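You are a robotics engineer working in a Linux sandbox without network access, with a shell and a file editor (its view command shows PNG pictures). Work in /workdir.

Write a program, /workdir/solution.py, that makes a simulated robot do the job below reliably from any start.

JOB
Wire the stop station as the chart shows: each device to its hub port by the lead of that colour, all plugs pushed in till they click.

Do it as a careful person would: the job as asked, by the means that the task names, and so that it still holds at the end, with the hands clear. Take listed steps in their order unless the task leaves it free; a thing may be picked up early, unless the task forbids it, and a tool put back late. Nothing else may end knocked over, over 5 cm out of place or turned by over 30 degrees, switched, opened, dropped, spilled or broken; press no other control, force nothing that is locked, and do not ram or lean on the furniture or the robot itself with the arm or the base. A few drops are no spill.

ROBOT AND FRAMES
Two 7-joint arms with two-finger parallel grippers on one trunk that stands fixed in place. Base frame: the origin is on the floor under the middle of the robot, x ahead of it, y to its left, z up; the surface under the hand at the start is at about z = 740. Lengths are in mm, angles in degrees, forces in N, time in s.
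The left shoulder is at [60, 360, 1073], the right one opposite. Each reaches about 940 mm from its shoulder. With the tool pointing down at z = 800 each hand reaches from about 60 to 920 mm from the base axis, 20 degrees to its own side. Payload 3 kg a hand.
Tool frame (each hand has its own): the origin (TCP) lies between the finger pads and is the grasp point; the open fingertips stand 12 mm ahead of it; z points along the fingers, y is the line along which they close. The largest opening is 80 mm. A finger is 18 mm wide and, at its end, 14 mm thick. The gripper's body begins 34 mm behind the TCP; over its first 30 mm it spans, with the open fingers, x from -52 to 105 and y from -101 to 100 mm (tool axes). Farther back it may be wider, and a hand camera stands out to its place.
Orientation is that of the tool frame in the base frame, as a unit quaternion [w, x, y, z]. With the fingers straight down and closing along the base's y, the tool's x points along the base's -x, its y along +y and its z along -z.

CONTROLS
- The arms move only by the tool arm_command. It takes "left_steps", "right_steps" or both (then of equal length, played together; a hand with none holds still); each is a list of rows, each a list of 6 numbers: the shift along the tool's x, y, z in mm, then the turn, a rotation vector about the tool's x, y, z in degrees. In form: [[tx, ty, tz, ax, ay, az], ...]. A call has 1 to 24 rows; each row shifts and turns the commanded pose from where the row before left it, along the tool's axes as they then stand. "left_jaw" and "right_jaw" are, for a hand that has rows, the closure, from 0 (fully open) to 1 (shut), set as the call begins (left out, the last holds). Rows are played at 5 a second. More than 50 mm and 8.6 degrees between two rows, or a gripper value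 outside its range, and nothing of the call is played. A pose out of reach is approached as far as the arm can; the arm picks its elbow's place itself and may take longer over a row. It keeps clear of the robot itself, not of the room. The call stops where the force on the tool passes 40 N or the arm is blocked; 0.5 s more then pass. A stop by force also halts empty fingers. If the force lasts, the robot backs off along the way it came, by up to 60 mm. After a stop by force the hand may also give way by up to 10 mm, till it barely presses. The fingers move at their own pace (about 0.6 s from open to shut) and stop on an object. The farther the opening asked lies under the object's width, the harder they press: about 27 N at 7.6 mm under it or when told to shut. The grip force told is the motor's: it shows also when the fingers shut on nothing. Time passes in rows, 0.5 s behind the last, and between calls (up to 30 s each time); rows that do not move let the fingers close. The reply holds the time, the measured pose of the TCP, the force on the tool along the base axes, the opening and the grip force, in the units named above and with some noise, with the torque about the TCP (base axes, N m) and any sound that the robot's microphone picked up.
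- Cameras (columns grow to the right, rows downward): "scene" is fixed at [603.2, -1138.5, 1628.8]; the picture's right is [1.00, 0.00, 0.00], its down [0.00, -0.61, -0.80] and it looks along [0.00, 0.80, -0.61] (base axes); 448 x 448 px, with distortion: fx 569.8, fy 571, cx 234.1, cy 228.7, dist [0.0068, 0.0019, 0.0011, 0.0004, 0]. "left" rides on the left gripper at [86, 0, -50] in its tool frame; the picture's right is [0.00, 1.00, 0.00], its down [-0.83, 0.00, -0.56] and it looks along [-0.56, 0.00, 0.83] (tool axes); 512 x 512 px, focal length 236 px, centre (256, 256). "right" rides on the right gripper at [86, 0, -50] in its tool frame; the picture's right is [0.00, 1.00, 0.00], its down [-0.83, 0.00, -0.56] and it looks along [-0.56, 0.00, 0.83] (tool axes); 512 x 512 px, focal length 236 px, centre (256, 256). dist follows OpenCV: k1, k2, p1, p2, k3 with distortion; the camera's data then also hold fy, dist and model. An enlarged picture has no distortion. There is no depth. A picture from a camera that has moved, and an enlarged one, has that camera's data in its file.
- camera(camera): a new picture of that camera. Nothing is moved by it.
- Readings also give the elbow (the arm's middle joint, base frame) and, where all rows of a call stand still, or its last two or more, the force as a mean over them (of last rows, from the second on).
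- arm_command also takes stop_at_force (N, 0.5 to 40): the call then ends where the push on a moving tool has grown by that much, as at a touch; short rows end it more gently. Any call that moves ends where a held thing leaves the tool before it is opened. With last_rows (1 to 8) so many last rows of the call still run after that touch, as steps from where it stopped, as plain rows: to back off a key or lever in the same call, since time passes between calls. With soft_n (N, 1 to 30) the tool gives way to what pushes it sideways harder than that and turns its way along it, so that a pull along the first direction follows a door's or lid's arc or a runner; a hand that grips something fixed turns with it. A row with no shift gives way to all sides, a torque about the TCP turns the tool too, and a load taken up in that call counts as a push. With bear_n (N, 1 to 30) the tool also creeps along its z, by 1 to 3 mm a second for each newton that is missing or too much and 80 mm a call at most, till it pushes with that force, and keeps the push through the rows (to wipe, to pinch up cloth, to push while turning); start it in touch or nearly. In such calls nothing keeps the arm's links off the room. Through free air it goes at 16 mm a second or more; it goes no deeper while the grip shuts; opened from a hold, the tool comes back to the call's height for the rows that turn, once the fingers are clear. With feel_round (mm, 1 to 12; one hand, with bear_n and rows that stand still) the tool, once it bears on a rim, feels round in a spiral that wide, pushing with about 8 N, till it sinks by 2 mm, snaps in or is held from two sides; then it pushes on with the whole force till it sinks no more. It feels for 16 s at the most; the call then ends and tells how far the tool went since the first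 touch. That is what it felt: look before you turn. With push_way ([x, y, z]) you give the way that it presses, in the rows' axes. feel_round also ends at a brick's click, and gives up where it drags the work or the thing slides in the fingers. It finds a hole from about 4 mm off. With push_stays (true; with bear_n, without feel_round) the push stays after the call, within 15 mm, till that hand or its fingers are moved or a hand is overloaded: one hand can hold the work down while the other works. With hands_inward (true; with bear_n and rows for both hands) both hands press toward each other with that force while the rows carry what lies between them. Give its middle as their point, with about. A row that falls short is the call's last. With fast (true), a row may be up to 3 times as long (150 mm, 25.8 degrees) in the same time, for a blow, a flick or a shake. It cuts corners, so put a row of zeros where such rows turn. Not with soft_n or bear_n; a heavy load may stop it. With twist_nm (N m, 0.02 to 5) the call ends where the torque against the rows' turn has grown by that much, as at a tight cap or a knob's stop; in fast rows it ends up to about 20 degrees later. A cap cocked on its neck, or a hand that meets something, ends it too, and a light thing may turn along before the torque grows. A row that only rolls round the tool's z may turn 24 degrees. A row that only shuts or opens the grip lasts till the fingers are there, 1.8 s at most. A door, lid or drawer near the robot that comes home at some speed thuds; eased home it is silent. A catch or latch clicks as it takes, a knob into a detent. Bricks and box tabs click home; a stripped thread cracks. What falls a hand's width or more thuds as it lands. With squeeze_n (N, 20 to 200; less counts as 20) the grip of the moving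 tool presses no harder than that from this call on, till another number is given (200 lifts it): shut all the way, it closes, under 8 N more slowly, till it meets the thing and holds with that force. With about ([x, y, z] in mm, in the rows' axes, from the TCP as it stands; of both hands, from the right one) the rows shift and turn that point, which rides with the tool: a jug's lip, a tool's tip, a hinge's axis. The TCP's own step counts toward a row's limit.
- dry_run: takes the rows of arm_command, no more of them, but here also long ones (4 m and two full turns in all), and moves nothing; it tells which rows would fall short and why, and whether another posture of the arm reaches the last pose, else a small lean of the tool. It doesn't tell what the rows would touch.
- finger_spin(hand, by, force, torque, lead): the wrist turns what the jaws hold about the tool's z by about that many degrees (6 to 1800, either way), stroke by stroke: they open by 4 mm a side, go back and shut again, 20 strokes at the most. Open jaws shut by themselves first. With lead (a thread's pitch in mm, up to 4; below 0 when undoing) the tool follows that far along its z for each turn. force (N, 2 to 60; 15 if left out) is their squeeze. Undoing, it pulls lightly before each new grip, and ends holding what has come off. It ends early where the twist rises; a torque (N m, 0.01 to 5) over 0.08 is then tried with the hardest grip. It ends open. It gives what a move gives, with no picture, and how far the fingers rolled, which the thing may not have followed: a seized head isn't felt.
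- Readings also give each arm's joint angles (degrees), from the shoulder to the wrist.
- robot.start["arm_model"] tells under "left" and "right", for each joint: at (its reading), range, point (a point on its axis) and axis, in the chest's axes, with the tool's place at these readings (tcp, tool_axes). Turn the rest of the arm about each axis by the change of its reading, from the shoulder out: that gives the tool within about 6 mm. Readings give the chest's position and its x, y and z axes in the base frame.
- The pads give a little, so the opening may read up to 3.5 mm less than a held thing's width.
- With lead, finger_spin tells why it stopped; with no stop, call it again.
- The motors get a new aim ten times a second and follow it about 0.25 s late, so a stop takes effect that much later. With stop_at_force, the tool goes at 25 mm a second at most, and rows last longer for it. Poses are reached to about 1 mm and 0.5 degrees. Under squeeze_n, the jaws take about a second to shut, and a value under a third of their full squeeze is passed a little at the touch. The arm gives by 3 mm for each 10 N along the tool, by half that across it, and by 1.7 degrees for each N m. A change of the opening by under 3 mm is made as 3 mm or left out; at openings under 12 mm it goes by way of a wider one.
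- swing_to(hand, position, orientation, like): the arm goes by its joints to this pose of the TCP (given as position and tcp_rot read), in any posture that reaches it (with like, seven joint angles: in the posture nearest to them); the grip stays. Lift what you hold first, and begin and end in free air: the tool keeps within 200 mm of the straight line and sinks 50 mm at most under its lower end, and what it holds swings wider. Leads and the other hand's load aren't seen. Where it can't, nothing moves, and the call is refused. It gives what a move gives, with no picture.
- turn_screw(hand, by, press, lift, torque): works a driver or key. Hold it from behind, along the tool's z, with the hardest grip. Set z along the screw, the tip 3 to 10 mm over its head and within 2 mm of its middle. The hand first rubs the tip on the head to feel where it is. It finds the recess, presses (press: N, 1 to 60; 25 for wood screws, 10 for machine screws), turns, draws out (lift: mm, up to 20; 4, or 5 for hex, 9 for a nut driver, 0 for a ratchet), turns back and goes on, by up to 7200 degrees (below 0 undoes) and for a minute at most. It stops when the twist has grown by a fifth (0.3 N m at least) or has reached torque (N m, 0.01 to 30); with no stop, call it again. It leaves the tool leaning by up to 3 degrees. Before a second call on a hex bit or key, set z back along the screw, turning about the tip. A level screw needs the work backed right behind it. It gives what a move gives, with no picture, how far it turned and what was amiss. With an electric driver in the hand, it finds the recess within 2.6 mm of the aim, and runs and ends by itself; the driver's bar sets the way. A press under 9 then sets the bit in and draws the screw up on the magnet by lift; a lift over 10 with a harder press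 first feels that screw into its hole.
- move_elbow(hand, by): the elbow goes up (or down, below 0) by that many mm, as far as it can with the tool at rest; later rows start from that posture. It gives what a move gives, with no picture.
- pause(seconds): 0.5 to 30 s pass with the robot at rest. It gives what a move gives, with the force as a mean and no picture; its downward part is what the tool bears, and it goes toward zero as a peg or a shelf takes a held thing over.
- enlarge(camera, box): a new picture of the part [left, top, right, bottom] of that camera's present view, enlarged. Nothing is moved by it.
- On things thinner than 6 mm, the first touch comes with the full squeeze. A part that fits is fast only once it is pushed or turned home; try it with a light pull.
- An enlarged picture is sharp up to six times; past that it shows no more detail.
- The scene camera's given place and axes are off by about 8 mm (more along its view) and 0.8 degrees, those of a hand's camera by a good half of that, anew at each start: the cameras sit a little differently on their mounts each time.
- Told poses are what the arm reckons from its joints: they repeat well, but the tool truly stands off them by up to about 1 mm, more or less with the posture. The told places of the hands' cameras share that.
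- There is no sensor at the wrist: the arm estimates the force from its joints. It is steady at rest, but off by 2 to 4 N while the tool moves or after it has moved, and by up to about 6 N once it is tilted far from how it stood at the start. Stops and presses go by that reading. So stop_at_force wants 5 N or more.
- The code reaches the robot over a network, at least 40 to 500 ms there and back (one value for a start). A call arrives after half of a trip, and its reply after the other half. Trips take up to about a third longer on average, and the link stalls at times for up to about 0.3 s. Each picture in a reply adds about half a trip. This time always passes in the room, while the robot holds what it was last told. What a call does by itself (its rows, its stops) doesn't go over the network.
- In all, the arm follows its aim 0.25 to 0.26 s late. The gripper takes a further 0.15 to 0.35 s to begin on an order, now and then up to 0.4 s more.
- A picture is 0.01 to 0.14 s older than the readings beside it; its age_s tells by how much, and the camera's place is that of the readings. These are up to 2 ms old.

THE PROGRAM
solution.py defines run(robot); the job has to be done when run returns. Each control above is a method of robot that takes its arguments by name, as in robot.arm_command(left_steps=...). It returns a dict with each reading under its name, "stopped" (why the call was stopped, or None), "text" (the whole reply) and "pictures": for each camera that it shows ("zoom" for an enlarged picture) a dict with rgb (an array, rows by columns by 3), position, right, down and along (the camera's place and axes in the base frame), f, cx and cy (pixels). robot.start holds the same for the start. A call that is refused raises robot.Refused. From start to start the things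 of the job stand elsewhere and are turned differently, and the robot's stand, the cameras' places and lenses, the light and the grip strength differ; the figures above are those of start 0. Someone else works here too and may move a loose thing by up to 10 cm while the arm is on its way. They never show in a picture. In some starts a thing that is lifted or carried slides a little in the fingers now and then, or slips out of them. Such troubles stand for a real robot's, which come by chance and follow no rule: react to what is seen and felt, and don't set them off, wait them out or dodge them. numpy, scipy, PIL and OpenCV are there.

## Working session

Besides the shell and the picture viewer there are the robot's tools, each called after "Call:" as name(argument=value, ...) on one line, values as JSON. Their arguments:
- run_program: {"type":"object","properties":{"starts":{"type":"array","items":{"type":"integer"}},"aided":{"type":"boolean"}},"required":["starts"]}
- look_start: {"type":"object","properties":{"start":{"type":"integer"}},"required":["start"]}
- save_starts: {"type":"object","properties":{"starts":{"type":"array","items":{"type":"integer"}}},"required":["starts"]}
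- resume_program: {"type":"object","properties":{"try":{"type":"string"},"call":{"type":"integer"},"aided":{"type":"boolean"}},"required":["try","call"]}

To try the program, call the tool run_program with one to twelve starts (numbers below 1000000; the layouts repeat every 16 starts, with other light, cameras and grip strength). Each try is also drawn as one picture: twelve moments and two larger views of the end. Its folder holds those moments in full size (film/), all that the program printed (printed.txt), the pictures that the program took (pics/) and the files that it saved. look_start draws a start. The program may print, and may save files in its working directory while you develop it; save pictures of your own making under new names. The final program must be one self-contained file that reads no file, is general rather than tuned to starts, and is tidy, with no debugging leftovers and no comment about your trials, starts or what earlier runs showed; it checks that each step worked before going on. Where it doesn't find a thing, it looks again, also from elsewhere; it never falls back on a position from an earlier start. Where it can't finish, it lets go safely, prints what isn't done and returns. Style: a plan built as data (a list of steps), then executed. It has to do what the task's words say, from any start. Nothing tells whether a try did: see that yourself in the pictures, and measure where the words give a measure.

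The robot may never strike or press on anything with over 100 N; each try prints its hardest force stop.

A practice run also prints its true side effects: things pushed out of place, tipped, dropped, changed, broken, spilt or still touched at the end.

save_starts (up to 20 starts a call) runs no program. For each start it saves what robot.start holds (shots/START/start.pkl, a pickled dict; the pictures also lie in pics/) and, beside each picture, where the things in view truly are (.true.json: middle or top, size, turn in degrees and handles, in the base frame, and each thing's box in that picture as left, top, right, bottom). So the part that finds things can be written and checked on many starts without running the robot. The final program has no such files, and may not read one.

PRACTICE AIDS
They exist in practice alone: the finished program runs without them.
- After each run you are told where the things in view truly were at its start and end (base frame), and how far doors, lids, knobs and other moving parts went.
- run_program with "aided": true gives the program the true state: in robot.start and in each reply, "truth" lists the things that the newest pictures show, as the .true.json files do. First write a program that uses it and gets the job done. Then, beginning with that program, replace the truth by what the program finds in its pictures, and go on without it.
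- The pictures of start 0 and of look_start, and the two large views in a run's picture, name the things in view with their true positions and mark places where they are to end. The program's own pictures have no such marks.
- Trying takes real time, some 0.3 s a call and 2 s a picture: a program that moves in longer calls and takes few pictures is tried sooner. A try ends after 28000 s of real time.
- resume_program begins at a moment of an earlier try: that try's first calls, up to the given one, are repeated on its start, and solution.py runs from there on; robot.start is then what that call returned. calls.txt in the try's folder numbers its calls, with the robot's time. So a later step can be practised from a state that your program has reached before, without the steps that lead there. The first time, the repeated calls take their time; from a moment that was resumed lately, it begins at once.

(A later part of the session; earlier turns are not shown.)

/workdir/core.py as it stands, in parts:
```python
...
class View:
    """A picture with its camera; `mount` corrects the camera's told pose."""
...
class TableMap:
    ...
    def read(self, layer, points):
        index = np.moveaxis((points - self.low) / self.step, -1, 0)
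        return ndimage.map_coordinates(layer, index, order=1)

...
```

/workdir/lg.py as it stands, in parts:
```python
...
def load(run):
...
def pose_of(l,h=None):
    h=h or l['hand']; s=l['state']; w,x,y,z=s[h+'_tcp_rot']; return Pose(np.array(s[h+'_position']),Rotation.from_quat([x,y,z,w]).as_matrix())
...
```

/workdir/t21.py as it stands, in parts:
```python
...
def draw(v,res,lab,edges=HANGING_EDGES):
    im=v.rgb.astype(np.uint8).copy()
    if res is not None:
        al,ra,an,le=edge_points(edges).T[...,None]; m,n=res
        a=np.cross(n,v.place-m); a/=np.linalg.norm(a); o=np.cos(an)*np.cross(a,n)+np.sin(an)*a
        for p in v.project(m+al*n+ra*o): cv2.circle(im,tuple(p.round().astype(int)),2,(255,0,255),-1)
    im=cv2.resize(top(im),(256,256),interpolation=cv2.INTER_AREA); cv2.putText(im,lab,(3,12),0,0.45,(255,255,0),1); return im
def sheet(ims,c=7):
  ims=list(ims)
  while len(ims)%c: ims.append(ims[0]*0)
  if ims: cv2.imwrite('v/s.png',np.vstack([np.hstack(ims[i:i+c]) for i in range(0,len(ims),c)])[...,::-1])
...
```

```bash
cd /workdir && cat src/p6_job.py
```

```text
# ---------------------------------------------------------------- the job

class Job:
    """The steps of the plan, and what they have found out so far."""

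    def __init__(self, robot):
        self.arms = Arms(robot)
        self.station = self.label_texts = None
        self.wires = []
        self.wire = self.way = None         # the lead in work, and how it is taken from the table
        self.holding = {}                   # by hand: the radius of the part of it that the hand has
        self.spot = None                    # a bare place over which it is hung
        self.tried = []                     # where leads have been taken before
        self.failures = 0                   # since the last lead was plugged in

    def open_wires(self):
        return [wire for wire in self.wires if wire not in self.station.wired]

    def look_with_both(self, x, y, apart, z, yaw=0, pitch=0, roll=0):
        self.arms.rise(TABLE + 150)
        self.arms.move({hand: hand_pose([x, y + side * apart, z], side * yaw, pitch, side * roll)
                        for hand, side in SIDE.items()}, dict.fromkeys(HANDS, WIDE_OPEN))
        return [self.arms.look(hand) for hand in HANDS]

    def overview(self, face, middle):
        back, aside, height = OVERVIEWS[self.failures % len(OVERVIEWS)]
        views = self.look_with_both(face - back, middle + aside, 220, TABLE + height)
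        self.arms.put_elbows_out()
        return views

    def survey(self):
        """Finds the sockets, the table's edge and the cameras' true mounts."""
        views = self.overview(780, -20)
        self.arms.put_elbows_out()
        labels = find_rail(views)
        face, middle = labels[:, 0].mean(), labels[[0, -1], 1].mean()
        for back, apart, height, *angles in SURVEY_POSES:
            views += self.look_with_both(face - back, middle, apart, TABLE + height, *angles)
        self.arms.mounts, labels = calibrate(views, labels, {hand: self.arms.pose(hand).of(PADS) for hand in HANDS})
        self.label_texts = [label_writing(views, *label) for label in zip(labels, LABEL_SIZES, 2 - IS_PORT)]
        edge = find_edge(self.overview(face, middle), face)
        self.station = Station(labels - np.outer(LABEL_RISE, [0, 0, 1]), edge)
        NOTE(self.station.face, self.station.sockets[4], edge)

    def read_chart(self):
        """Reads the chart from enlarged pictures, till two readings agree."""
        face, readings = self.station.face, []
        for back, apart in ((140, 150), (190, 165), (110, 230)):
            for view in self.look_with_both(face - back, self.station.middle / 2, apart, TABLE + 340, 0, 48):
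                try:
                    close = self.arms.look(view.hand, chart_box(view, find_bars(view, face)))
                    wires = read_rows(close, find_bars(close, face), self.label_texts)
                except Trouble as trouble:
                    NOTE(trouble)
                    continue
                if wires in readings:
                    self.wires = wires
                    NOTE(wires)
                    return
                readings.append(wires)
        raise Trouble("the chart cannot be read")

    def planners(self, maps, colours):
        """A planner for each of these leads, from the map that shows it best."""
        leads = {colour: max((m.lead(colour) for m in maps), key=Lead.clearness) for colour in colours}
        covered = {colour: np.concatenate([m.covered(colour) for m in maps]) for colour in COLOURS}
        filled = {colour: np.concatenate([covered[colour], lead.points()]) for colour, lead in leads.items()}
        return {colour: Planner(self.arms, self.station, lead, covered[colour],
                                np.concatenate([filled.get(c, covered[c]) for c in COLOURS if c != colour]))
                for colour, lead in leads.items()}

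    def scan(self):
        station = self.station
        maps = [TableMap(view, station, [station.edge - 90, view.place[1] - 480],
                         [station.face + 60, view.place[1] + 480], 1.5)
                for view in self.overview(station.face, station.middle)]
        return self.planners(maps, [wire.colour for wire in self.open_wires()])

    def close_look(self, hand, place):
        return TableMap(self.arms.look(hand), self.station, place - 140, place + 140, 1.0)

    def choose_lead(self):
        """Chooses a lead that lies free, and whose bow will lie over little of the others."""
        if self.holding:
            return
        self.wire, wires, options = None, self.open_wires(), []
        planners, tried = self.scan(), point_tree(self.tried)
        for wire in wires:
            planner = planners[wire.colour]
            order = 3 * min(planner.lead.buried, 4) + 8 * sum(
                planners[other.colour].covered_by(wire) - planner.covered_by(other) for other in wires if other is not wire)
            options += [(way.cost + order + 1.5 * len(tried.query_ball_point(way.grip.place[:2], 20)), wire, way)
                        for way in planner.ways()]
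            NOTE("", wire.colour, "%.1f" % order, cheapest(planner.ways()))
        if not options:
            raise Trouble("no lead lies where it can be taken")
        _, self.wire, self.way = min(options, key=lambda option: option[0])
        NOTE("", "WAY", self.wire.colour, self.way, planners)
        self.tried.append(self.way.grip.place[:2])
        spots = np.array(list(product(self.station.face - [215, 235, 255], range(-60, 61, 20))))
        bare = np.minimum(planners[self.wire.colour].others.query(spots)[0], 45)
        self.spot = spots[(bare - 0.05 * np.linalg.norm(spots - spots[3], axis=1)).argmax()]

    def waiting_pose(self, hand, other_ys):
        y = max([SIDE[hand] * y + 420 for y in other_ys] + [240])
        return hand_pose([self.station.face - 260, SIDE[hand] * y, TABLE + 260])

    def plug_grip(self, close):
        """The grip on the chosen plug as a close look shows it."""
        colour, chosen = self.wire.colour, self.way.plug
        planner = self.planners([close], [colour])[colour]
        NOTE("", chosen, *planner.lead.plugs)
        way = cheapest(way for plug in planner.lead.plugs for way in planner.by_plug(plug, self.way.hand)
                       if np.linalg.norm(plug.place - chosen.place) < 20 and abs(wrap(plug.yaw - chosen.yaw)) < 25)
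        return way and way.grip

    def cord_grip(self, close):
        """The grip on the chosen piece of cord as a close look shows it."""
        offsets = close.covered(self.wire.colour) - self.way.grip.place[:2]
        offsets = offsets[np.linalg.norm(offsets, axis=1) < 10]
        return self.way.grip.moved(*offsets.mean(0), 0) if len(offsets) > 25 else None

    def take_lead(self):
        """Looks at the chosen part of the lead from close by, and takes it as it lies then."""
        if self.holding:
            return
        arms, hand, grip = self.arms, self.way.hand, self.way.grip
        radius, opening, refine = ((CORD_RADIUS, CORD_OPENING, self.cord_grip) if self.way.tail
                                   else (PLUG_RADIUS, PLUG_OPENING, self.plug_grip))
        hover = arms.within_reach(hand, grip.moved(*(-85 * grip.axes[:, 2] * [0.5, 0.5, 1])))
        arms.move({hand: [hover.moved(0, 0, 45), hover],
                   OTHER[hand]: 2 * [self.waiting_pose(OTHER[hand], [hover.place[1], self.spot[1]])]}, {hand: opening})
        grip = refine(self.close_look(hand, grip.place[:2]))
        if not grip:
            raise Trouble(f"the {self.wire.colour} lead does not lie as it did")
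        arms.lower(hand, grip)
        self.close_on(hand, radius)

    def close_on(self, hand, radius):
        self.arms.set_opening(hand, SHUT)
        if not self.arms.holds(hand, radius):
            raise Trouble(f"the {self.wire.colour} lead was missed")
        self.holding[hand] = radius

    def check_held(self):
        if not all(self.arms.holds(*held) for held in self.holding.items()):
            raise Trouble(f"the {self.wire.colour} lead has slipped out")

    def hanging_pose(self, hand, height):
        """The pose of a hand from which the lower plug hangs over the bare spot at this height."""
        place = at_height(self.spot, height)
        if self.holding[hand] == CORD_RADIUS:
            return hand_pose(place + CORD_HANG * [np.sign(self.way.tail), 1, 1] + DOWN * abs(self.way.tail))
        yaw = -SIDE[hand] * 50 * (self.failures % 3)
        return plug_pose(self.spot + turned(PLUG_HANG[:2], yaw), height + PLUG_HANG[2], yaw)

    def hoist(self):
        """Lifts the lead straight up till it is off the table, and brings it over the bare spot."""
        if len(self.holding) > 1:
            return
        arms, (hand,) = self.arms, self.holding
        here, top = arms.pose(hand), self.hanging_pose(hand, CATCH_HEIGHT)
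        if here.place[2] < top.place[2] - 130:
            start = here.moved(*(-30 * here.axes[:, 2]))
            clear = start.moved(-shortfall(self.station.face - start.place[0], 150), 0, 0)
            heights = np.linspace(start.place[2], top.place[2] - 50, 4)[1:]
            arms.move({hand: [start] + [arms.within_reach(hand, clear.at_height(z)) for z in heights]}, pace=22.0)
            self.check_held()
        arms.move({hand: top}, pace=16.0)
        self.check_held()

    def still(self, hand):
        """Stills the hanging plug: it is set on the table and dabs it while it is slowly lifted off."""
        arms = self.arms
        arms.move({hand: self.hanging_pose(hand, TABLE)}, pace=15.0)
        for _ in range(4):
            arms.command({hand: np.outer(DABS, [*arms.pose(hand).axes[2], 0, 0, 0])})
        arms.move({hand: arms.pose(hand).at_height(self.hanging_pose(hand, CATCH_HEIGHT).place[2])}, pace=8.0)
        self.check_held()

    def catch_plug(self):
        """Takes the hanging plug with the free hand, which looks at it twice on its way."""
        if len(self.holding) > 1:
            return
        arms, (holder,) = self.arms, self.holding
        hand, place, nose = OTHER[holder], at_height(self.spot, CATCH_HEIGHT), DOWN
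        arms.move({hand: catch_pose(hand, place, back=130)}, {hand: WIDE_OPEN})
        self.still(holder)
        arms.move({hand: catch_pose(hand, place, back=55)}, pace=20.0)
        for spread in (60, 10):
            place, nose = find_hanging(arms.look(hand, HANGING_BOX), self.wire.colour, self.station.edge, place, nose, spread)
            arms.move({hand: [catch_pose(hand, place, nose, back) for back in (0.7 * (spread - 10), 0)]}, pace=12.0)
        self.close_on(hand, PLUG_RADIUS)

    def put_cord_down(self):
        """A hand that has the lead by its cord lowers its end beside the other hand and lets go."""
        for hand in [hand for hand, radius in self.holding.items() if radius == CORD_RADIUS]:
            arms, caught = self.arms, self.arms.pose(OTHER[hand])
            low = hand_pose(at_height(caught.place[:2] + [0, SIDE[hand] * 185], TABLE + 105))
            arms.move({hand: [low.at_height(0.6 * low.place[2] + 0.4 * arms.pose(hand).place[2]), low]}, pace=25.0)
            self.check_held()
            del self.holding[hand]
            arms.let_go(hand)
            arms.move({hand: self.waiting_pose(hand, [self.spot[1]])})

    def door_pose(self, hand, back=0.0, up=0.0, hold=USUAL_HOLD):
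        """The hand with its plug's nose just before its socket."""
        x, y, z = self.station.sockets[self.wire.socket(hand)]
        return plug_pose([x - PLUG_HALF - 6 - back, y], z + up, hold=hold)

    def standby_pose(self, hand):
        """Where a hand keeps its plug while the other one works at its socket."""
        span = np.ptp(self.station.sockets[[self.wire.device, self.wire.port], 1])
        return self.door_pose(hand, 25, 45).moved(0, SIDE[hand] * max(0, HANDS_APART + 15 - span), 0)

    def carry_to_rail(self):
        """Brings the hands side by side, then before the sockets."""
        arms, first = self.arms, self.wire.hand_at(self.wire.device)
        goals = {first: self.door_pose(first, 15, 45), OTHER[first]: self.standby_pose(OTHER[first])}
        x, y = self.station.face - 130, self.spot[1]
        arms.move({hand: [plug_pose((x, y + side * 140), 0.45 * arms.pose(hand).place[2] + 0.55 * (TABLE + 170)), goals[hand]]
                   for hand, side in SIDE.items()}, pace=25.0)
        self.measured_hold(OTHER[first])

    def measured_hold(self, hand):
        """How the plug sits in the hand. One that could not be pushed in so is given up, to be taken anew."""
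        self.check_held()
        socket, hold = self.wire.socket(hand), find_hold(self.arms.look(hand, PLUG_BOX), self.arms.pose(hand))
        if not hold or self.door_pose(hand, hold=hold).of(BROW)[2] < self.station.sockets[socket, 2] + HOUSING_RISE[socket] - 1:
            del self.holding[hand]
            raise Trouble(f"a {self.wire.colour} plug sits badly in the fingers")
        return hold

    def plug_in(self, socket):
        """Sets the plug straight before its socket, feels it in and pushes till it clicks."""
        arms, hand, hold = self.arms, self.wire.hand_at(socket), USUAL_HOLD
        for push, spiral in PUSHES:
            arms.move({hand: self.door_pose(hand, 15, 8, hold)}, pace=20.0)
            hold = self.measured_hold(hand)
            door = self.door_pose(hand, hold=hold)
            arms.move({hand: [door.moved(-8, 0, 0), door]}, pace=8.0)
            self.check_held()
            reply = arms.command({hand: np.zeros((4, 6))}, bear_n=push, feel_round=spiral,
                                 push_way=door.axes[0].tolist())
            NOTE(arms.pose(hand).place - door.place)
            if "snap" in reply.get("heard", ""):
                self.wire.seats[hand] = arms.pose(hand)
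                del self.holding[hand]
                arms.let_go(hand)
                return
            arms.move({hand: arms.pose(hand).moved(-25, 0, 0)}, pace=8.0)
        raise Trouble(f"the {self.wire.colour} plug does not click in")

    def plug_into_device(self):
        self.plug_in(self.wire.device)
        hand = self.wire.hand_at(self.wire.device)
        self.arms.move({hand: self.waiting_pose(hand, [self.station.sockets[self.wire.port, 1]])})

    def plug_into_hub(self):
        self.arms.move({self.wire.hand_at(self.wire.port): self.door_pose(self.wire.hand_at(self.wire.port), 15, 40)})
        self.plug_in(self.wire.port)
        self.station.wired.append(self.wire)
        self.wire, self.way, self.failures = None, None, 0

    def inspect(self):
        """Looks that all plugs which were pushed in still stand in their sockets."""
        station = self.station
        views = self.look_with_both(station.face - 120, station.middle, 150, TABLE + 200, 0, 10)
        for wire in station.wired:
            out = [hand for hand in HANDS
                   if not any(shows_plug(view, station.sockets[wire.socket(hand)], wire.colour) for view in views)]
            if out:
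                station.wired.remove(wire)
                self.wire, wire.seats = wire, {hand: wire.seats[hand] for hand in HANDS if hand not in out}
                raise Trouble(f"a {wire.colour} plug has come out")

    def keep_one_hold(self):
        """Frees and clears away the hands but for one, which has the lead or is to pull its plug out."""
        arms = self.arms
        held = sorted((held for held in self.holding.items() if arms.holds(*held)), key=lambda held: arms.pose(held[0]).place[2])
        seated = list(self.wire.seats if self.wire else [])
        self.holding = {} if seated else dict(held[-1:])
        for hand in set(HANDS) - set(self.holding):
            pose = arms.pose(hand)
            with suppress(Trouble):
                if pose.place[0] > self.station.face - 80 and pose.place[2] < TABLE + 120:
                    arms.move({hand: pose.moved(-25, 0, 0)}, pace=8.0)
                if arms.holds(hand, PLUG_RADIUS) or pose.place[2] < TABLE + 190:
                    arms.let_go(hand)
        for hand in {*seated, *self.holding}:
            ys = [self.spot[1], arms.pose(hand).place[1], self.station.sockets[self.wire.socket(hand), 1]]
            arms.move({OTHER[hand]: [arms.pose(OTHER[hand]).moved(0, 20 * SIDE[OTHER[hand]], 50),
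                                     self.waiting_pose(OTHER[hand], ys)]})

    def pull_out(self):
        """Pulls out a plug whose lead has come loose at its other end, so that it can be hung up again."""
        arms = self.arms
        if self.wire and self.wire.seats:
            (hand, seat), = self.wire.seats.items()
            arms.move({hand: seat.moved(*(-70 * seat.axes[:, 2]))}, {hand: PLUG_OPENING - 3})
            arms.lower(hand, seat.moved(-3, 0, 0))
            self.close_on(hand, PLUG_RADIUS)
            self.wire.seats = {}
            arms.move({hand: seat.moved(-35, 0, 0)}, pace=4.0)

    def lay_down(self):
        """Lays a held lead down along the table."""
        for hand in list(self.holding):
            self.hoist()
            touching = self.hanging_pose(hand, TABLE + 20)
            end = Pose(at_height(self.spot + [30, SIDE[hand] * 0.65 * (touching.place[2] - TABLE)], TABLE + 40), touching.axes)
            self.holding.clear()
            self.arms.move({hand: [touching, end.at_height(0.5 * (touching.place[2] + TABLE)), end]}, pace=16.0)
            self.arms.let_go(hand)

    def start_afresh(self):
        """After every fourth failure the lead is laid down, to be taken anew."""
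        if self.failures % 4 == 0:
            self.lay_down()

    def clear_hands(self):
        if not self.holding:
            self.arms.rise(TABLE + 200)

    def all_wired(self):
        return not self.open_wires()


# ---------------------------------------------------------------- the plan

@dataclass
class Stage:
    """Steps that are gone through till a goal is reached, or till they have failed so often in a row."""
    goal: str
    steps: list
    reached: callable
    patience: int


PLAN = [
    Stage("finding the sockets", [Job.survey], lambda job: job.station, 3),
    Stage("reading the chart", [Job.read_chart], lambda job: job.wires, 2),
    Stage("plugging in the leads", [Job.choose_lead, Job.take_lead, Job.hoist, Job.catch_plug, Job.put_cord_down,
                                    Job.hoist, Job.catch_plug, Job.carry_to_rail, Job.plug_into_device,
                                    Job.plug_into_hub, Job.inspect], Job.all_wired, 5),
]
RECOVERY = [Job.keep_one_hold, Job.pull_out, Job.start_afresh, Job.clear_hands]
MOST_ROUNDS = 40


def run(robot):
    job = Job(robot)
    for stage in PLAN:
        job.failures = 0
        for _ in range(MOST_ROUNDS):
            if stage.reached(job) or job.failures >= stage.patience:
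                break
            try:
                for step in stage.steps:
                    NOTE(step.__name__)
                    step(job)
            except Trouble as trouble:
                NOTE("TROUBLE", step.__name__, trouble, job.arms.look("left") and job.arms.look("right") and "")
                job.failures += 1
                for step in RECOVERY:
                    try:
                        NOTE(step.__name__)
                        step(job)
                    except Trouble as trouble:
                        NOTE("TROUBLE recover", step.__name__, trouble)
        if not stage.reached(job):
            print(f"Not done: {stage.goal}.", *(f"The {wire.colour} lead is not in." for wire in job.open_wires()))
            return
    print("All leads are plugged in as the chart shows.")
```

```bash
cd /workdir && cat src/dev.py && cat build.sh exp.sh e29.py lg.py sm.py t29.py t21.py sh.py ed.py; ls; ls runs 2>/dev/null | tail
```

```text
# ---- development wrapper (not part of the final program)
import pickle as _pk, time as _time, traceback as _tb
_LOG = []
_OUT = open("trace.txt", "w")
np.set_printoptions(precision=1, suppress=True, linewidth=200)


def _say(*a):
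    print(*a, file=_OUT, flush=True)


def _fmt(x):
    if isinstance(x, Plug):
        return "plug(%.0f,%.0f,%.0f deg,%.2f)" % (*x.place, x.yaw, x.score)
    if isinstance(x, Way):
        return "%s %s %.1f tail %d at %s %.0f %s" % ("cord" if x.tail else "take", x.hand, x.cost, x.tail, x.grip.place[:2].round(), x.grip.yaw(), _fmt(x.plug))
    if isinstance(x, dict) and x and isinstance(next(iter(x.values())), Planner):
        return "\n" + "\n".join("      %s %s buried %d" % (c, [_fmt(p) + str(len(p.cord)) for p in pl.lead.plugs], pl.lead.buried) for c, pl in x.items())
    return str(x)


def NOTE(*a):
    _say("  #", *[_fmt(x) for x in a])
    if a and isinstance(a[0], str) and a[0]:
        _Spy.step = a[0]


def true_hanging(view, colour, edge, near, nose, spread):
    ps = [t for t in _LOG[-1]["truth"] if t["name"].startswith(colour + " plug")]
    if not ps:
        raise Trouble("no hanging plug")
    t = min(ps, key=lambda t: np.linalg.norm(t["centre"] - near))
    f = PlugFit(view, Pose(np.array(t["centre"]), Rotation.from_euler("Y", 90, degrees=True).as_matrix()))
    x = f.search(lambda x: f.match(x, HANGING_EDGES, 0.4), np.zeros(5), (4, 2, 2, t["tilt"] + 3, t["tilt"] + 3), 60)
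    _LOG[-1]["hang"] = dict(colour=colour, near=near, nose=nose, spread=spread, true=t, fit=f.in_space(x), match=f.match(x, HANGING_EDGES, 0.3)[0])
    NOTE("", "HANG", view.hand, colour, np.array(t["centre"]) - near, t["tilt"], 100 * f.in_space(x)[1], 100 * f.match(x, HANGING_EDGES, 0.3))
    if np.linalg.norm(t["centre"] - near) > 1.3 * spread:
        raise Trouble("the hanging plug is off")
    return np.array(t["centre"]), f.in_space(x)[1]


class _Spy:
    step = ""

    def __init__(s, r):
        s._r, s.start, s.Refused, s.n, s.state = r, r.start, r.Refused, 0, r.start
        s.truth = None

    def __getattr__(s, name):
        def call(**k):
            s.n += 1
            rep = getattr(s._r, name)(**k)
            if name in ("camera", "enlarge"):
                _LOG.append(dict(tag="%d %s" % (s.n, s.step), n=s.n, hand=k["camera"], pic=next(iter(rep["pictures"].values())), truth=rep.get("truth"),
                                 state={a: b for a, b in s.state.items() if a not in ("pictures", "arm_model")}, box=k.get("box")))
                _say(s.n, name, k["camera"])
            elif "left_position" in rep:
                s.state = rep
                for h in HANDS:
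                    if h + "_steps" in k or k.get("hand") == h:
                        held = ""
                        if rep.get("truth") and 5 < rep[h + "_width"] < 20:
                            w, x, y, z = rep[h + "_tcp_rot"]; R = (Rotation.from_quat([x, y, z, w]).as_matrix() * [-1, 1, -1]) @ Rotation.from_euler("y", PITCH, degrees=True).as_matrix()
                            for t in rep["truth"]:
                                d = np.array(t["centre"]) - rep[h + "_position"]
                                if "plug" in t["name"] and np.linalg.norm(d) < 25:
                                    held += " held %s tilt %s" % (d @ R, t.get("tilt"))
                        _say(s.n, "t", rep["t"], h[0], rep[h + "_position"], "F", rep[h + "_wrist_force"], "w", rep[h + "_width"], held, (rep["stopped"] or "")[:150], rep.get("heard", ""))
                if "out of reach" in rep["text"] or "would" in rep["text"]:
                    _say("SHORT", [l for l in rep["text"].split("\n") if "reach" in l or "would" in l], rep["left_joint angles"], rep["right_joint angles"])
            return rep
        return call


_run = run


def run(robot):
    spy = _Spy(robot)
    try:
        _run(spy)
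    except Exception:
        _say(_tb.format_exc())
        raise
    finally:
        _pk.dump(_LOG, open("log.pkl", "wb"))
#!/bin/bash
cd /workdir
cat src/p[0-9]_*.py > core.py
if [ "$1" = final ]; then grep -v '^ *NOTE(' core.py > solution.py; else cat core.py src/dev.py > solution.py; fi
python3 -m py_compile solution.py
#!/bin/bash
cd /workdir; ./build.sh; cat core.py $1 src/dev.py > solution.py; python3 -m py_compile solution.py
def find_hanging(*a):
    return true_hanging(*a)
_by_cord, _choose, _n = Planner.by_cord, Job.choose_lead, [0]
def by_cord(self, plug, hand):
    for way in _by_cord(self, plug, hand):
        if way and _n[0] in (2, 4):
            way.cost += -5 - 0.01 * abs(way.tail) + 0.02 * abs(way.tail - (120 if _n[0] == 2 else -90))
        yield way
def choose_lead(self):
    _n[0] += not self.holding
    _choose(self)
Planner.by_cord = by_cord
PLAN[2].steps[0] = choose_lead
import pickle,os,sys
os.chdir('/workdir'); exec(open('core.py').read())
def NOTE(*a): pass
np.set_printoptions(precision=1,suppress=True,linewidth=200)
def load(run):
    d='runs/%s_start%s'%tuple(run.split('.'))
    L=pickle.load(open(d+'/log.pkl','rb'))
    if not os.path.exists(d+'/cal.pkl'):
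        S=[l for l in L if 'survey' in l['tag']]; S=S[:10] if len(S)%10==0 else S[-12:-2]
        V=[View(l['pic'],l['hand'],np.zeros(6)) for l in S]
        pickle.dump(calibrate(V,find_rail(V[:2]),{l['hand']:pose_of(l).of(PADS) for l in S}),open(d+'/cal.pkl','wb'))
    mounts,lab=pickle.load(open(d+'/cal.pkl','rb'))
    st=Station(lab-np.outer(LABEL_RISE,[0,0,1]),lab[:,0].mean()-342)
    for l in L:
        if l['hand']!='scene': l['view']=View(l['pic'],l['hand'],mounts[l['hand']])
    return L,st
def at(L,n): return [l for l in L if l['n']==n][0]
def pose_of(l,h=None):
    h=h or l['hand']; s=l['state']; w,x,y,z=s[h+'_tcp_rot']; return Pose(np.array(s[h+'_position']),Rotation.from_quat([x,y,z,w]).as_matrix())
def top(a): return np.ascontiguousarray(a[::-1,::-1])
import sys,glob,re
for d in sorted(glob.glob('runs/%s_start*'%sys.argv[1]),key=lambda d:int(d.split('start')[1])):
    if len(sys.argv)>2 and d.split('start')[1] not in sys.argv[2:]: continue
    L=open(d+'/trace.txt').read().split('\n'); out=[]; n='0'; F=0
    for i,l in enumerate(L):
        m=re.match(r'(\d+) ',l)
        if m: n=m.group(1)
        if l.startswith('  #  WAY'):
            w=l.split(); out.append('%s:%s-%s%s(%s)'%(n,w[2],w[3][0].upper(),w[4][0],w[5] if w[3]=='take' else w[7]))
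        if 'TROUBLE' in l: out.append('\n    !%s %s\n   '%(n,l[12:130]))
        if l.startswith('SHORT'): out.append('[short %s]'%n)
        if 'limit at 40' in l: out.append('[40N %s]'%n)
        if 'left the tool' in l: out.append('[left %s]'%n)
        if 'other arm' in l: out.append('[arms %s]'%n)
        for h in ('snap','pop','thud'):
            if m and h in l[-25:]: out.append({'snap':'*'}.get(h,'[%s %s]'%(h,n)))
        if 'Traceback' in l: out.append('CRASH '+L[-3]+L[-2])
    print(d.split('_')[1],'(%d)'%(int(d.split('start')[1])%16),open(d+'/printed.txt').read().strip()[-200:].replace('\n',' | ').replace('All leads are plugged in as the chart shows.','OK'),'\n   ',' '.join(out))
import sys,glob,re
for d in sorted(glob.glob('runs/%s_start*'%sys.argv[1])):
    way='';out='';n=0;mode=''
    print(d)
    for l in open(d+'/trace.txt'):
        m=re.match(r'(\d+) ',l)
        if m: n=m.group(1)
        if 'WAY' in l: w=l.split(); mode='C'+w[7] if w[3]=='cord' else 'T'
        if 'HANG' in l:
            m=re.search(r'HANG (\w+) (\w+) \[(.*?)\] (\d+) \[(.*?)\] \[(.*?)\]',l)
            v=' '.join('%.0f'%float(x) for x in m.group(3).split())
            if not out: out='%s %s %s %s [%s] t%s'%(n,mode,m.group(1)[0],m.group(2)[0],v,m.group(4)); mode='p'
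            else: out+=' -> [%s]'%v
        if l.startswith('  # ') and l[4]!=' ' and out: print('  ',out,'OFF' if 'TROUBLE' in l else '',end=';'); out=''
    print()
exec(open('lg.py').read())
import re,time
last=[None]
def NOTE(*a): last[0]=a
ims=[]
def draw(v,res,lab,edges=HANGING_EDGES):
    im=v.rgb.astype(np.uint8).copy()
    if res is not None:
        al,ra,an,le=edge_points(edges).T[...,None]; m,n=res
        a=np.cross(n,v.place-m); a/=np.linalg.norm(a); o=np.cos(an)*np.cross(a,n)+np.sin(an)*a
        for p in v.project(m+al*n+ra*o): cv2.circle(im,tuple(p.round().astype(int)),2,(255,0,255),-1)
    im=cv2.resize(top(im),(256,256),interpolation=cv2.INTER_AREA); cv2.putText(im,lab,(3,12),0,0.45,(255,255,0),1); return im
def sheet(ims,c=7):
  ims=list(ims)
  while len(ims)%c: ims.append(ims[0]*0)
  if ims: cv2.imwrite('v/s.png',np.vstack([np.hstack(ims[i:i+c]) for i in range(0,len(ims),c)])[...,::-1])
if __name__=='__main__':
  E=[]
  for r in sys.argv[1:]:
    L,st=load(r)
    C=[l for l in L if 'catch' in l['tag'] and l['box']]
    for l in C[::3]:
        pose=pose_of(l); near=pose.place+pose.axes@USUAL_HOLD.place
        t=min([t for t in l['truth'] if 'plug' in t['name'] and t['centre'][2]>820],key=lambda t:np.linalg.norm(t['centre']-near)); col=t['name'].split()[0]
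        t0=time.time()
        try: find_hanging(l['view'],col,st.edge,near,DOWN,40)
        except Trouble: pass
        _,_,res,m,o=last[0]; e=(res[0]-t['centre'])@(pose.axes@USUAL_HOLD.axes); dt=np.degrees(np.arccos(-res[1][2]))-t['tilt']
        if abs(e[0])>5 or abs(e[1:]).max()>2.5 or abs(dt)>3 or m<0.66:
            print(r,l['n'],col,'off',(t['centre']-near).round(),'err',e,'tilt %d%+.0f'%(t['tilt'],dt),'%.2f %.2f'%(m,o),'%.1fs'%(time.time()-t0))
            ims.append(draw(l['view'],res,'%s %d'%(r,l['n'])))
        else: E.append([*e,dt,100*m,100*o])
  print(len(E),np.mean(E,0),np.std(E,0),np.min(E,0)); sheet(ims)
import pickle,sys,numpy as np
from show import sheet
ims=[];labs=[]
cols=4
for a in sys.argv[1:]:
    if a.startswith('c='): cols=int(a[2:]); continue
    run,ns=a.split(':')
    L=pickle.load(open('runs/%s_start%s/log.pkl'%tuple(run.split('.')),'rb'))
    for n in ns.split(','):
        sel=[l for l in L if str(l['n'])==n] if n.isdigit() else ([L[int(n)]] if n[0]=='-' else [l for l in L if n in l['tag']])
        for l in sel:
            ims.append(l['pic']['rgb'][::-1,::-1] if l['hand']!='scene' else l['pic']['rgb']); labs.append(run+' '+l['tag']+' '+l['hand'])
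sheet(ims,'v/s.png',cols,labs)
def sub(f,*pairs):
    f='/workdir/src/'+[n for n in __import__('os').listdir('/workdir/src') if n.startswith(f)][0]
    s=open(f).read()
    for a,b in zip(pairs[::2],pairs[1::2]):
        assert s.count(a)==1,(f,a,s.count(a))
        s=s.replace(a,b)
    open(f,'w').write(s)
def cut(f,start,end,new):
    f='/workdir/src/'+[n for n in __import__('os').listdir('/workdir/src') if n.startswith(f)][0]
    s=open(f).read(); assert s.count(start)==1,(f,start,s.count(start))
    i=s.index(start); j=s.index(end,i+1) if end else len(s)
    open(f,'w').write(s[:i]+new+s[j:])
__pycache__
a1.py
build.sh
cal.pkl
core.py
e10.py
e11.py
e12.py
e13.py
e14.py
e2.py
e29.py
e3.py
e30.py
e31.py
e32.py
e4.py
e5.py
e6.py
e7.py
e8.py
e9.py
e_common.py
ed.py
exp.sh
kin.py
lg.py
lib0.py
lib1.py
old
pics
runs
sh.py
shots
show.py
sm.py
solution.py
src
start0
t1.py
t10.py
t11.py
t12.py
t13.py
t14.py
t15.py
t16.py
t17.py
t18.py
t19.py
t2.py
t20.py
t21.py
t22.py
t23.py
t24.py
t25.py
t26.py
t27.py
t28.py
t29.py
t3.py
t30.py
t31.py
t32.py
t4.py
t5.py
t6.py
t7.py
t8.py
t9.py
top.py
tv.py
util.py
v
029_start41
029_start42
029_start43
029_start44
029_start45
029_start46
029_start47
030_start46
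031_start46
032_start40
```

```bash
cd /workdir && cat src/p3_leads.py; nproc; free -g
```

```text
# ---------------------------------------------------------------- leads on the table

@dataclass
class Plug:
    """A plug on the table: its middle, and the way its nose points."""
    place: np.ndarray
    yaw: float
    score: float = 1.0
    cord: np.ndarray = None     # points CORD_STEP apart, from the plug's tail on

    def points(self):
        return self.place + turned(np.array(list(product(range(-25, 31, 5), (-4, 4)))), self.yaw)


@dataclass
class Lead:
    """What is seen of a loose lead."""
    plugs: list
    buried: int                 # how many points of its cord lie under another lead

    def points(self):
        return np.concatenate([np.zeros((0, 2))] + [part for p in self.plugs for part in (p.points(), p.cord)])

    def clearness(self):
        return sum(2 + plug.score + len(plug.cord) / 100 for plug in self.plugs)


def colour_shares(ratio):
    """How much of each pixel each lead colour fills, from its ratio to the table."""
    chroma = ratio - ratio.mean(-1, keepdims=True)
    hue = hue_of(ratio)
    shares = {}
    for colour, tint in TINTS.items():
        pure = np.array(tint) - np.mean(tint)
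        alike = np.clip((24 - np.abs(wrap(hue - hue_of(tint)))) / 8, 0, 1)
        shares[colour] = np.clip(chroma @ pure / (pure @ pure), 0, 1) * alike
    grey = np.clip((0.36 - np.ptp(ratio, axis=-1) / ratio.max(-1)) / 0.1, 0, 1)
    bright = np.clip((ratio.min(-1) - 1.08) / 0.6, 0, 1)
    warm = np.clip((ratio[..., 0] / ratio[..., 2] - 1.05) / 0.08, 0, 1) * np.clip((ratio.min(-1) - 0.7) / 0.4, 0, 1)
    shares["white"] = np.minimum(bright + 0.5 * warm, 1) * grey
    return shares


def plug_pattern(cells, camera):
    """Where a plug shows its colour and where its black nose in the table's map.

    The cells and the camera are given from the plug's middle: along, across, up.
    """
    rays = at_height(cells, CORD_RADIUS - PLUG_RADIUS) - camera
    colour = np.zeros(cells.shape[:-1], np.float32)
    black = np.zeros_like(colour)
    for height in np.linspace(-PLUG_RADIUS, PLUG_RADIUS, 21):
        probe = camera + rays * (height - camera[2]) / rays[..., 2:]
        along = probe[..., 0]
        solid = np.hypot(probe[..., 1], height) < np.interp(along, *PLUG_PROFILE)
        colour[solid] = (along < BODY_FRONT)[solid]
        black[solid] = (along > NUT_FRONT)[solid]
    return [cv2.GaussianBlur(layer, (0, 0), 0.8).ravel() for layer in (colour, black)]


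def shows_plug(view, socket, colour):
    """Whether a plug of this colour is seen standing in a socket."""
    def sample(xs, ys, z):
        return view.sample(at_height(np.stack(np.meshgrid(socket[0] + xs, socket[1] + ys), -1), z))

    plug, shown = sample(np.arange(-34, -11.0), np.arange(-3, 4.0), socket[2] + 3)
    table, seen = sample(np.arange(-260, -60.0, 4), np.arange(-200, 200.0, 4), TABLE)
    return shown.all() and colour_shares((plug + 2) / (np.median(table[seen], axis=0) + 2))[colour].mean() > 0.3


class TableMap:
    """The table from above in one view: the share of each lead colour in each cell."""

    def __init__(self, view, station, low, high, step):
        self.low, self.step, self.camera = np.array(low, float), step, view.place
        self.grid = np.stack(np.meshgrid(*(np.arange(a, b, step) for a, b in zip(low, high)),
                                         indexing="ij"), -1)
        cells = at_height(self.grid, TABLE + CORD_RADIUS)
        rgb, shown = view.sample(cells)
        shown &= ~station.hides(view.place, cells) & view.clear_of_fingers(cells)
        if not shown.any():
            raise Trouble("the table is not in view")
        usual = np.median(rgb[shown], axis=0)
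        bare = shown & (np.ptp(rgb / usual, axis=-1) < 0.35)
        small = cv2.resize(np.where(bare[..., None], rgb, usual), None, fx=step / 3, fy=step / 3,
                           interpolation=cv2.INTER_AREA)
        ground = cv2.resize(cv2.medianBlur(small.astype(np.uint8), 27), rgb.shape[1::-1])
        ratio = np.where(shown[..., None], (rgb + 2) / (ground + 2.0), 1).astype(np.float32)
        ratio = cv2.GaussianBlur(ratio, (0, 0), 0.6 / step)
        self.on_table = self.grid[..., 0] > station.edge
        self.shares = colour_shares(ratio)
        self.black = np.clip((0.7 - ratio.max(-1)) / 0.4, 0, 1)

    def read(self, layer, points):
        index = np.moveaxis((points - self.low) / self.step, -1, 0)
        return ndimage.map_coordinates(layer, index, order=1)

    def covered(self, colour):
        """Points that lead-sized stretches of this colour cover."""
        parts, _ = ndimage.label((self.shares[colour] > 0.3) & self.on_table, np.ones((3, 3)))
        areas = np.bincount(parts.ravel()) * self.step ** 2
        return self.grid[(parts > 0) & (areas[parts] > 70)]

    def fit_plug(self, colour, place):
        """The best match of a plug near a place."""
        cells = np.stack(np.meshgrid(np.arange(-36, 45, 1.5), np.arange(-18, 18.1, 1.5), indexing="ij"), -1)
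        along, across = cells.reshape(-1, 2).T

        def score(poses, wanted):
            poses = np.atleast_2d(poses)
            ahead = heading(poses[:, 2]).T[:, None]
            points = poses[:, None, :2] + along[:, None] * ahead + across[:, None] * ahead[..., ::-1] * [-1, 1]
            return (0.8 * correlation(self.read(self.shares[colour], points), wanted[0])
                    + 0.2 * correlation(self.read(self.black, points), wanted[1]))

        poses = np.array([[*(place + shift * heading(yaw) + aside * heading(yaw + 90)), yaw]
                          for yaw in range(0, 360, 12) for shift in (-3, 3, 9, 15) for aside in (-3, 0, 3)])
        pose = poses[score(poses, plug_pattern(cells, np.array([0, 0, 1000.0]))).argmax()]
        camera = at_height(turned(self.camera[:2] - pose[:2], -pose[2]), self.camera[2] - TABLE - PLUG_RADIUS)
        wanted = plug_pattern(cells, camera)
        best = optimize.minimize(lambda p: -score(p, wanted)[0], pose, method="Nelder-Mead", options=dict(
            initial_simplex=pose + np.vstack([np.zeros(3), np.diag([3, 3, 6])]), xatol=0.1, fatol=1e-3))
        return Plug(best.x[:2], wrap(best.x[2]), -best.fun)

    def plugs(self, colour):
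        """The plugs of one colour, the clearest first, each with its cord."""
        size = 2 * round(4.5 / self.step) + 1
        thick = cv2.erode((self.shares[colour] * self.on_table).astype(np.float32),
                          cv2.getStructuringElement(cv2.MORPH_ELLIPSE, (size, size)))
        thick = cv2.GaussianBlur(thick, (0, 0), 2.5 / self.step)
        found = []
        for _ in range(6):
            if thick.max() < 0.3:
                break
            place = self.grid[np.unravel_index(thick.argmax(), thick.shape)]
            plug = self.fit_plug(colour, place)
            offset = self.grid - plug.place
            thick[(np.abs(offset @ heading(plug.yaw) + 5) < 22) & (np.abs(offset @ heading(plug.yaw + 90)) < 10)] = 0
            thick[np.linalg.norm(self.grid - place, axis=-1) < 8] = 0
            if plug.score > PLUG_MATCH and all(np.linalg.norm(plug.place - p.place) > 11 for p in found):
                plug.cord = self.follow_cord(colour, plug)
                found.append(plug)
        return sorted(found, key=lambda plug: -plug.score)[:2]

    def follow_cord(self, colour, plug):
        """The smoothest track along the cord from a plug to past its middle, or as far as it is seen."""
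        turns = np.arange(-21, 22, 3.5)
        tracks, ways = np.array([[plug.place - PLUG_HALF * heading(plug.yaw)]]), np.array([plug.yaw + 180])
        scores, gaps = np.zeros(1), np.zeros(1)
        best_score, best = 0.0, tracks[0]
        while len(tracks) and tracks.shape[1] * CORD_STEP < 0.58 * CORD_LENGTH:
            parents, turn = np.repeat(np.arange(len(ways)), len(turns)), np.tile(turns, len(ways))
            ways = ways[parents] + turn
            points = tracks[parents, -1] + CORD_STEP * heading(ways).T
            share = self.read(self.shares[colour], points)
            scores = scores[parents] + np.minimum(share / 0.45, 1) + 0.05 * share - 0.5 * (turn / 16) ** 2
            gaps = np.where(share > 0.2, 0, gaps[parents] + 1)
            order = np.flatnonzero(gaps < 6)
            order = order[np.argsort(-scores[order])]
            states = np.round(np.column_stack([points / 1.5, ways / 3.5])[order])
            keep = order[np.sort(np.unique(states, axis=0, return_index=True)[1])[:150]]
            tracks = np.concatenate([tracks[parents[keep]], points[keep, None]], axis=1)
            ways, scores, gaps = ways[keep], scores[keep], gaps[keep]
            if len(keep) and scores[0] > best_score + 0.3:
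                best_score, best = scores[0], tracks[0]
        return best

    def lead(self, colour):
        plugs = self.plugs(colour)
        cords = np.concatenate([plug.cord for plug in plugs] + [np.zeros((0, 2))])
        fine = np.concatenate([cords, (cords[1:] + cords[:-1]) / 2])
        others = np.max([self.read(self.shares[c], fine) for c in COLOURS if c != colour], axis=0)
        return Lead(plugs, int((others > self.read(self.shares[colour], fine) + 0.2).sum()))
2
               total        used        free      shared  buff/cache   available
Mem:               3           0           2           0           1           3
Swap:              0           0           0
```

```bash
cd /workdir && ./build.sh && cat > mkhang.py <<'E'
exec(open('lg.py').read())
import glob
D=[]
for r in sys.argv[1:]:
  for d in sorted(glob.glob('runs/%s_start*'%r)):
    run='%s.%s'%(r,d.split('start')[1])
    L,st=load(run)
    for l in L:
        if 'hang' in l:
            h=l['hang']; v=l['view']
            pic={k:(np.asarray(x,np.uint8) if k=='rgb' else x) for k,x in l['pic'].items()}
            mount=pickle.load(open(d+'/cal.pkl','rb'))[0][l['hand']]
            p=pose_of(l)
            D.append(dict(run=run,n=l['n'],pic=pic,hand=l['hand'],mount=mount,edge=st.edge,pose=(p.place,p.axes),**h))
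pickle.dump(D,open('hang.pkl','wb')); print(len(D), sum(d['spread']>20 for d in D), D[0]['pic']['rgb'].shape)
E
python3 mkhang.py 029; cat > t33.py <<'E'
exec(open('t21.py').read().split("if __name__")[0])
D=pickle.load(open('hang.pkl','rb'))
S=[d for d in D if d['spread']>20]
ims=[]
for d in S[::4][:24]:
    v=View(d['pic'],d['hand'],d['mount'])
    ims.append(draw(v,None,'%s %d %s'%(d['run'],d['n'],d['colour'])))
sheet(ims,6)
E
python3 t33.py
```

```text
166 83 (512, 512, 3)
```

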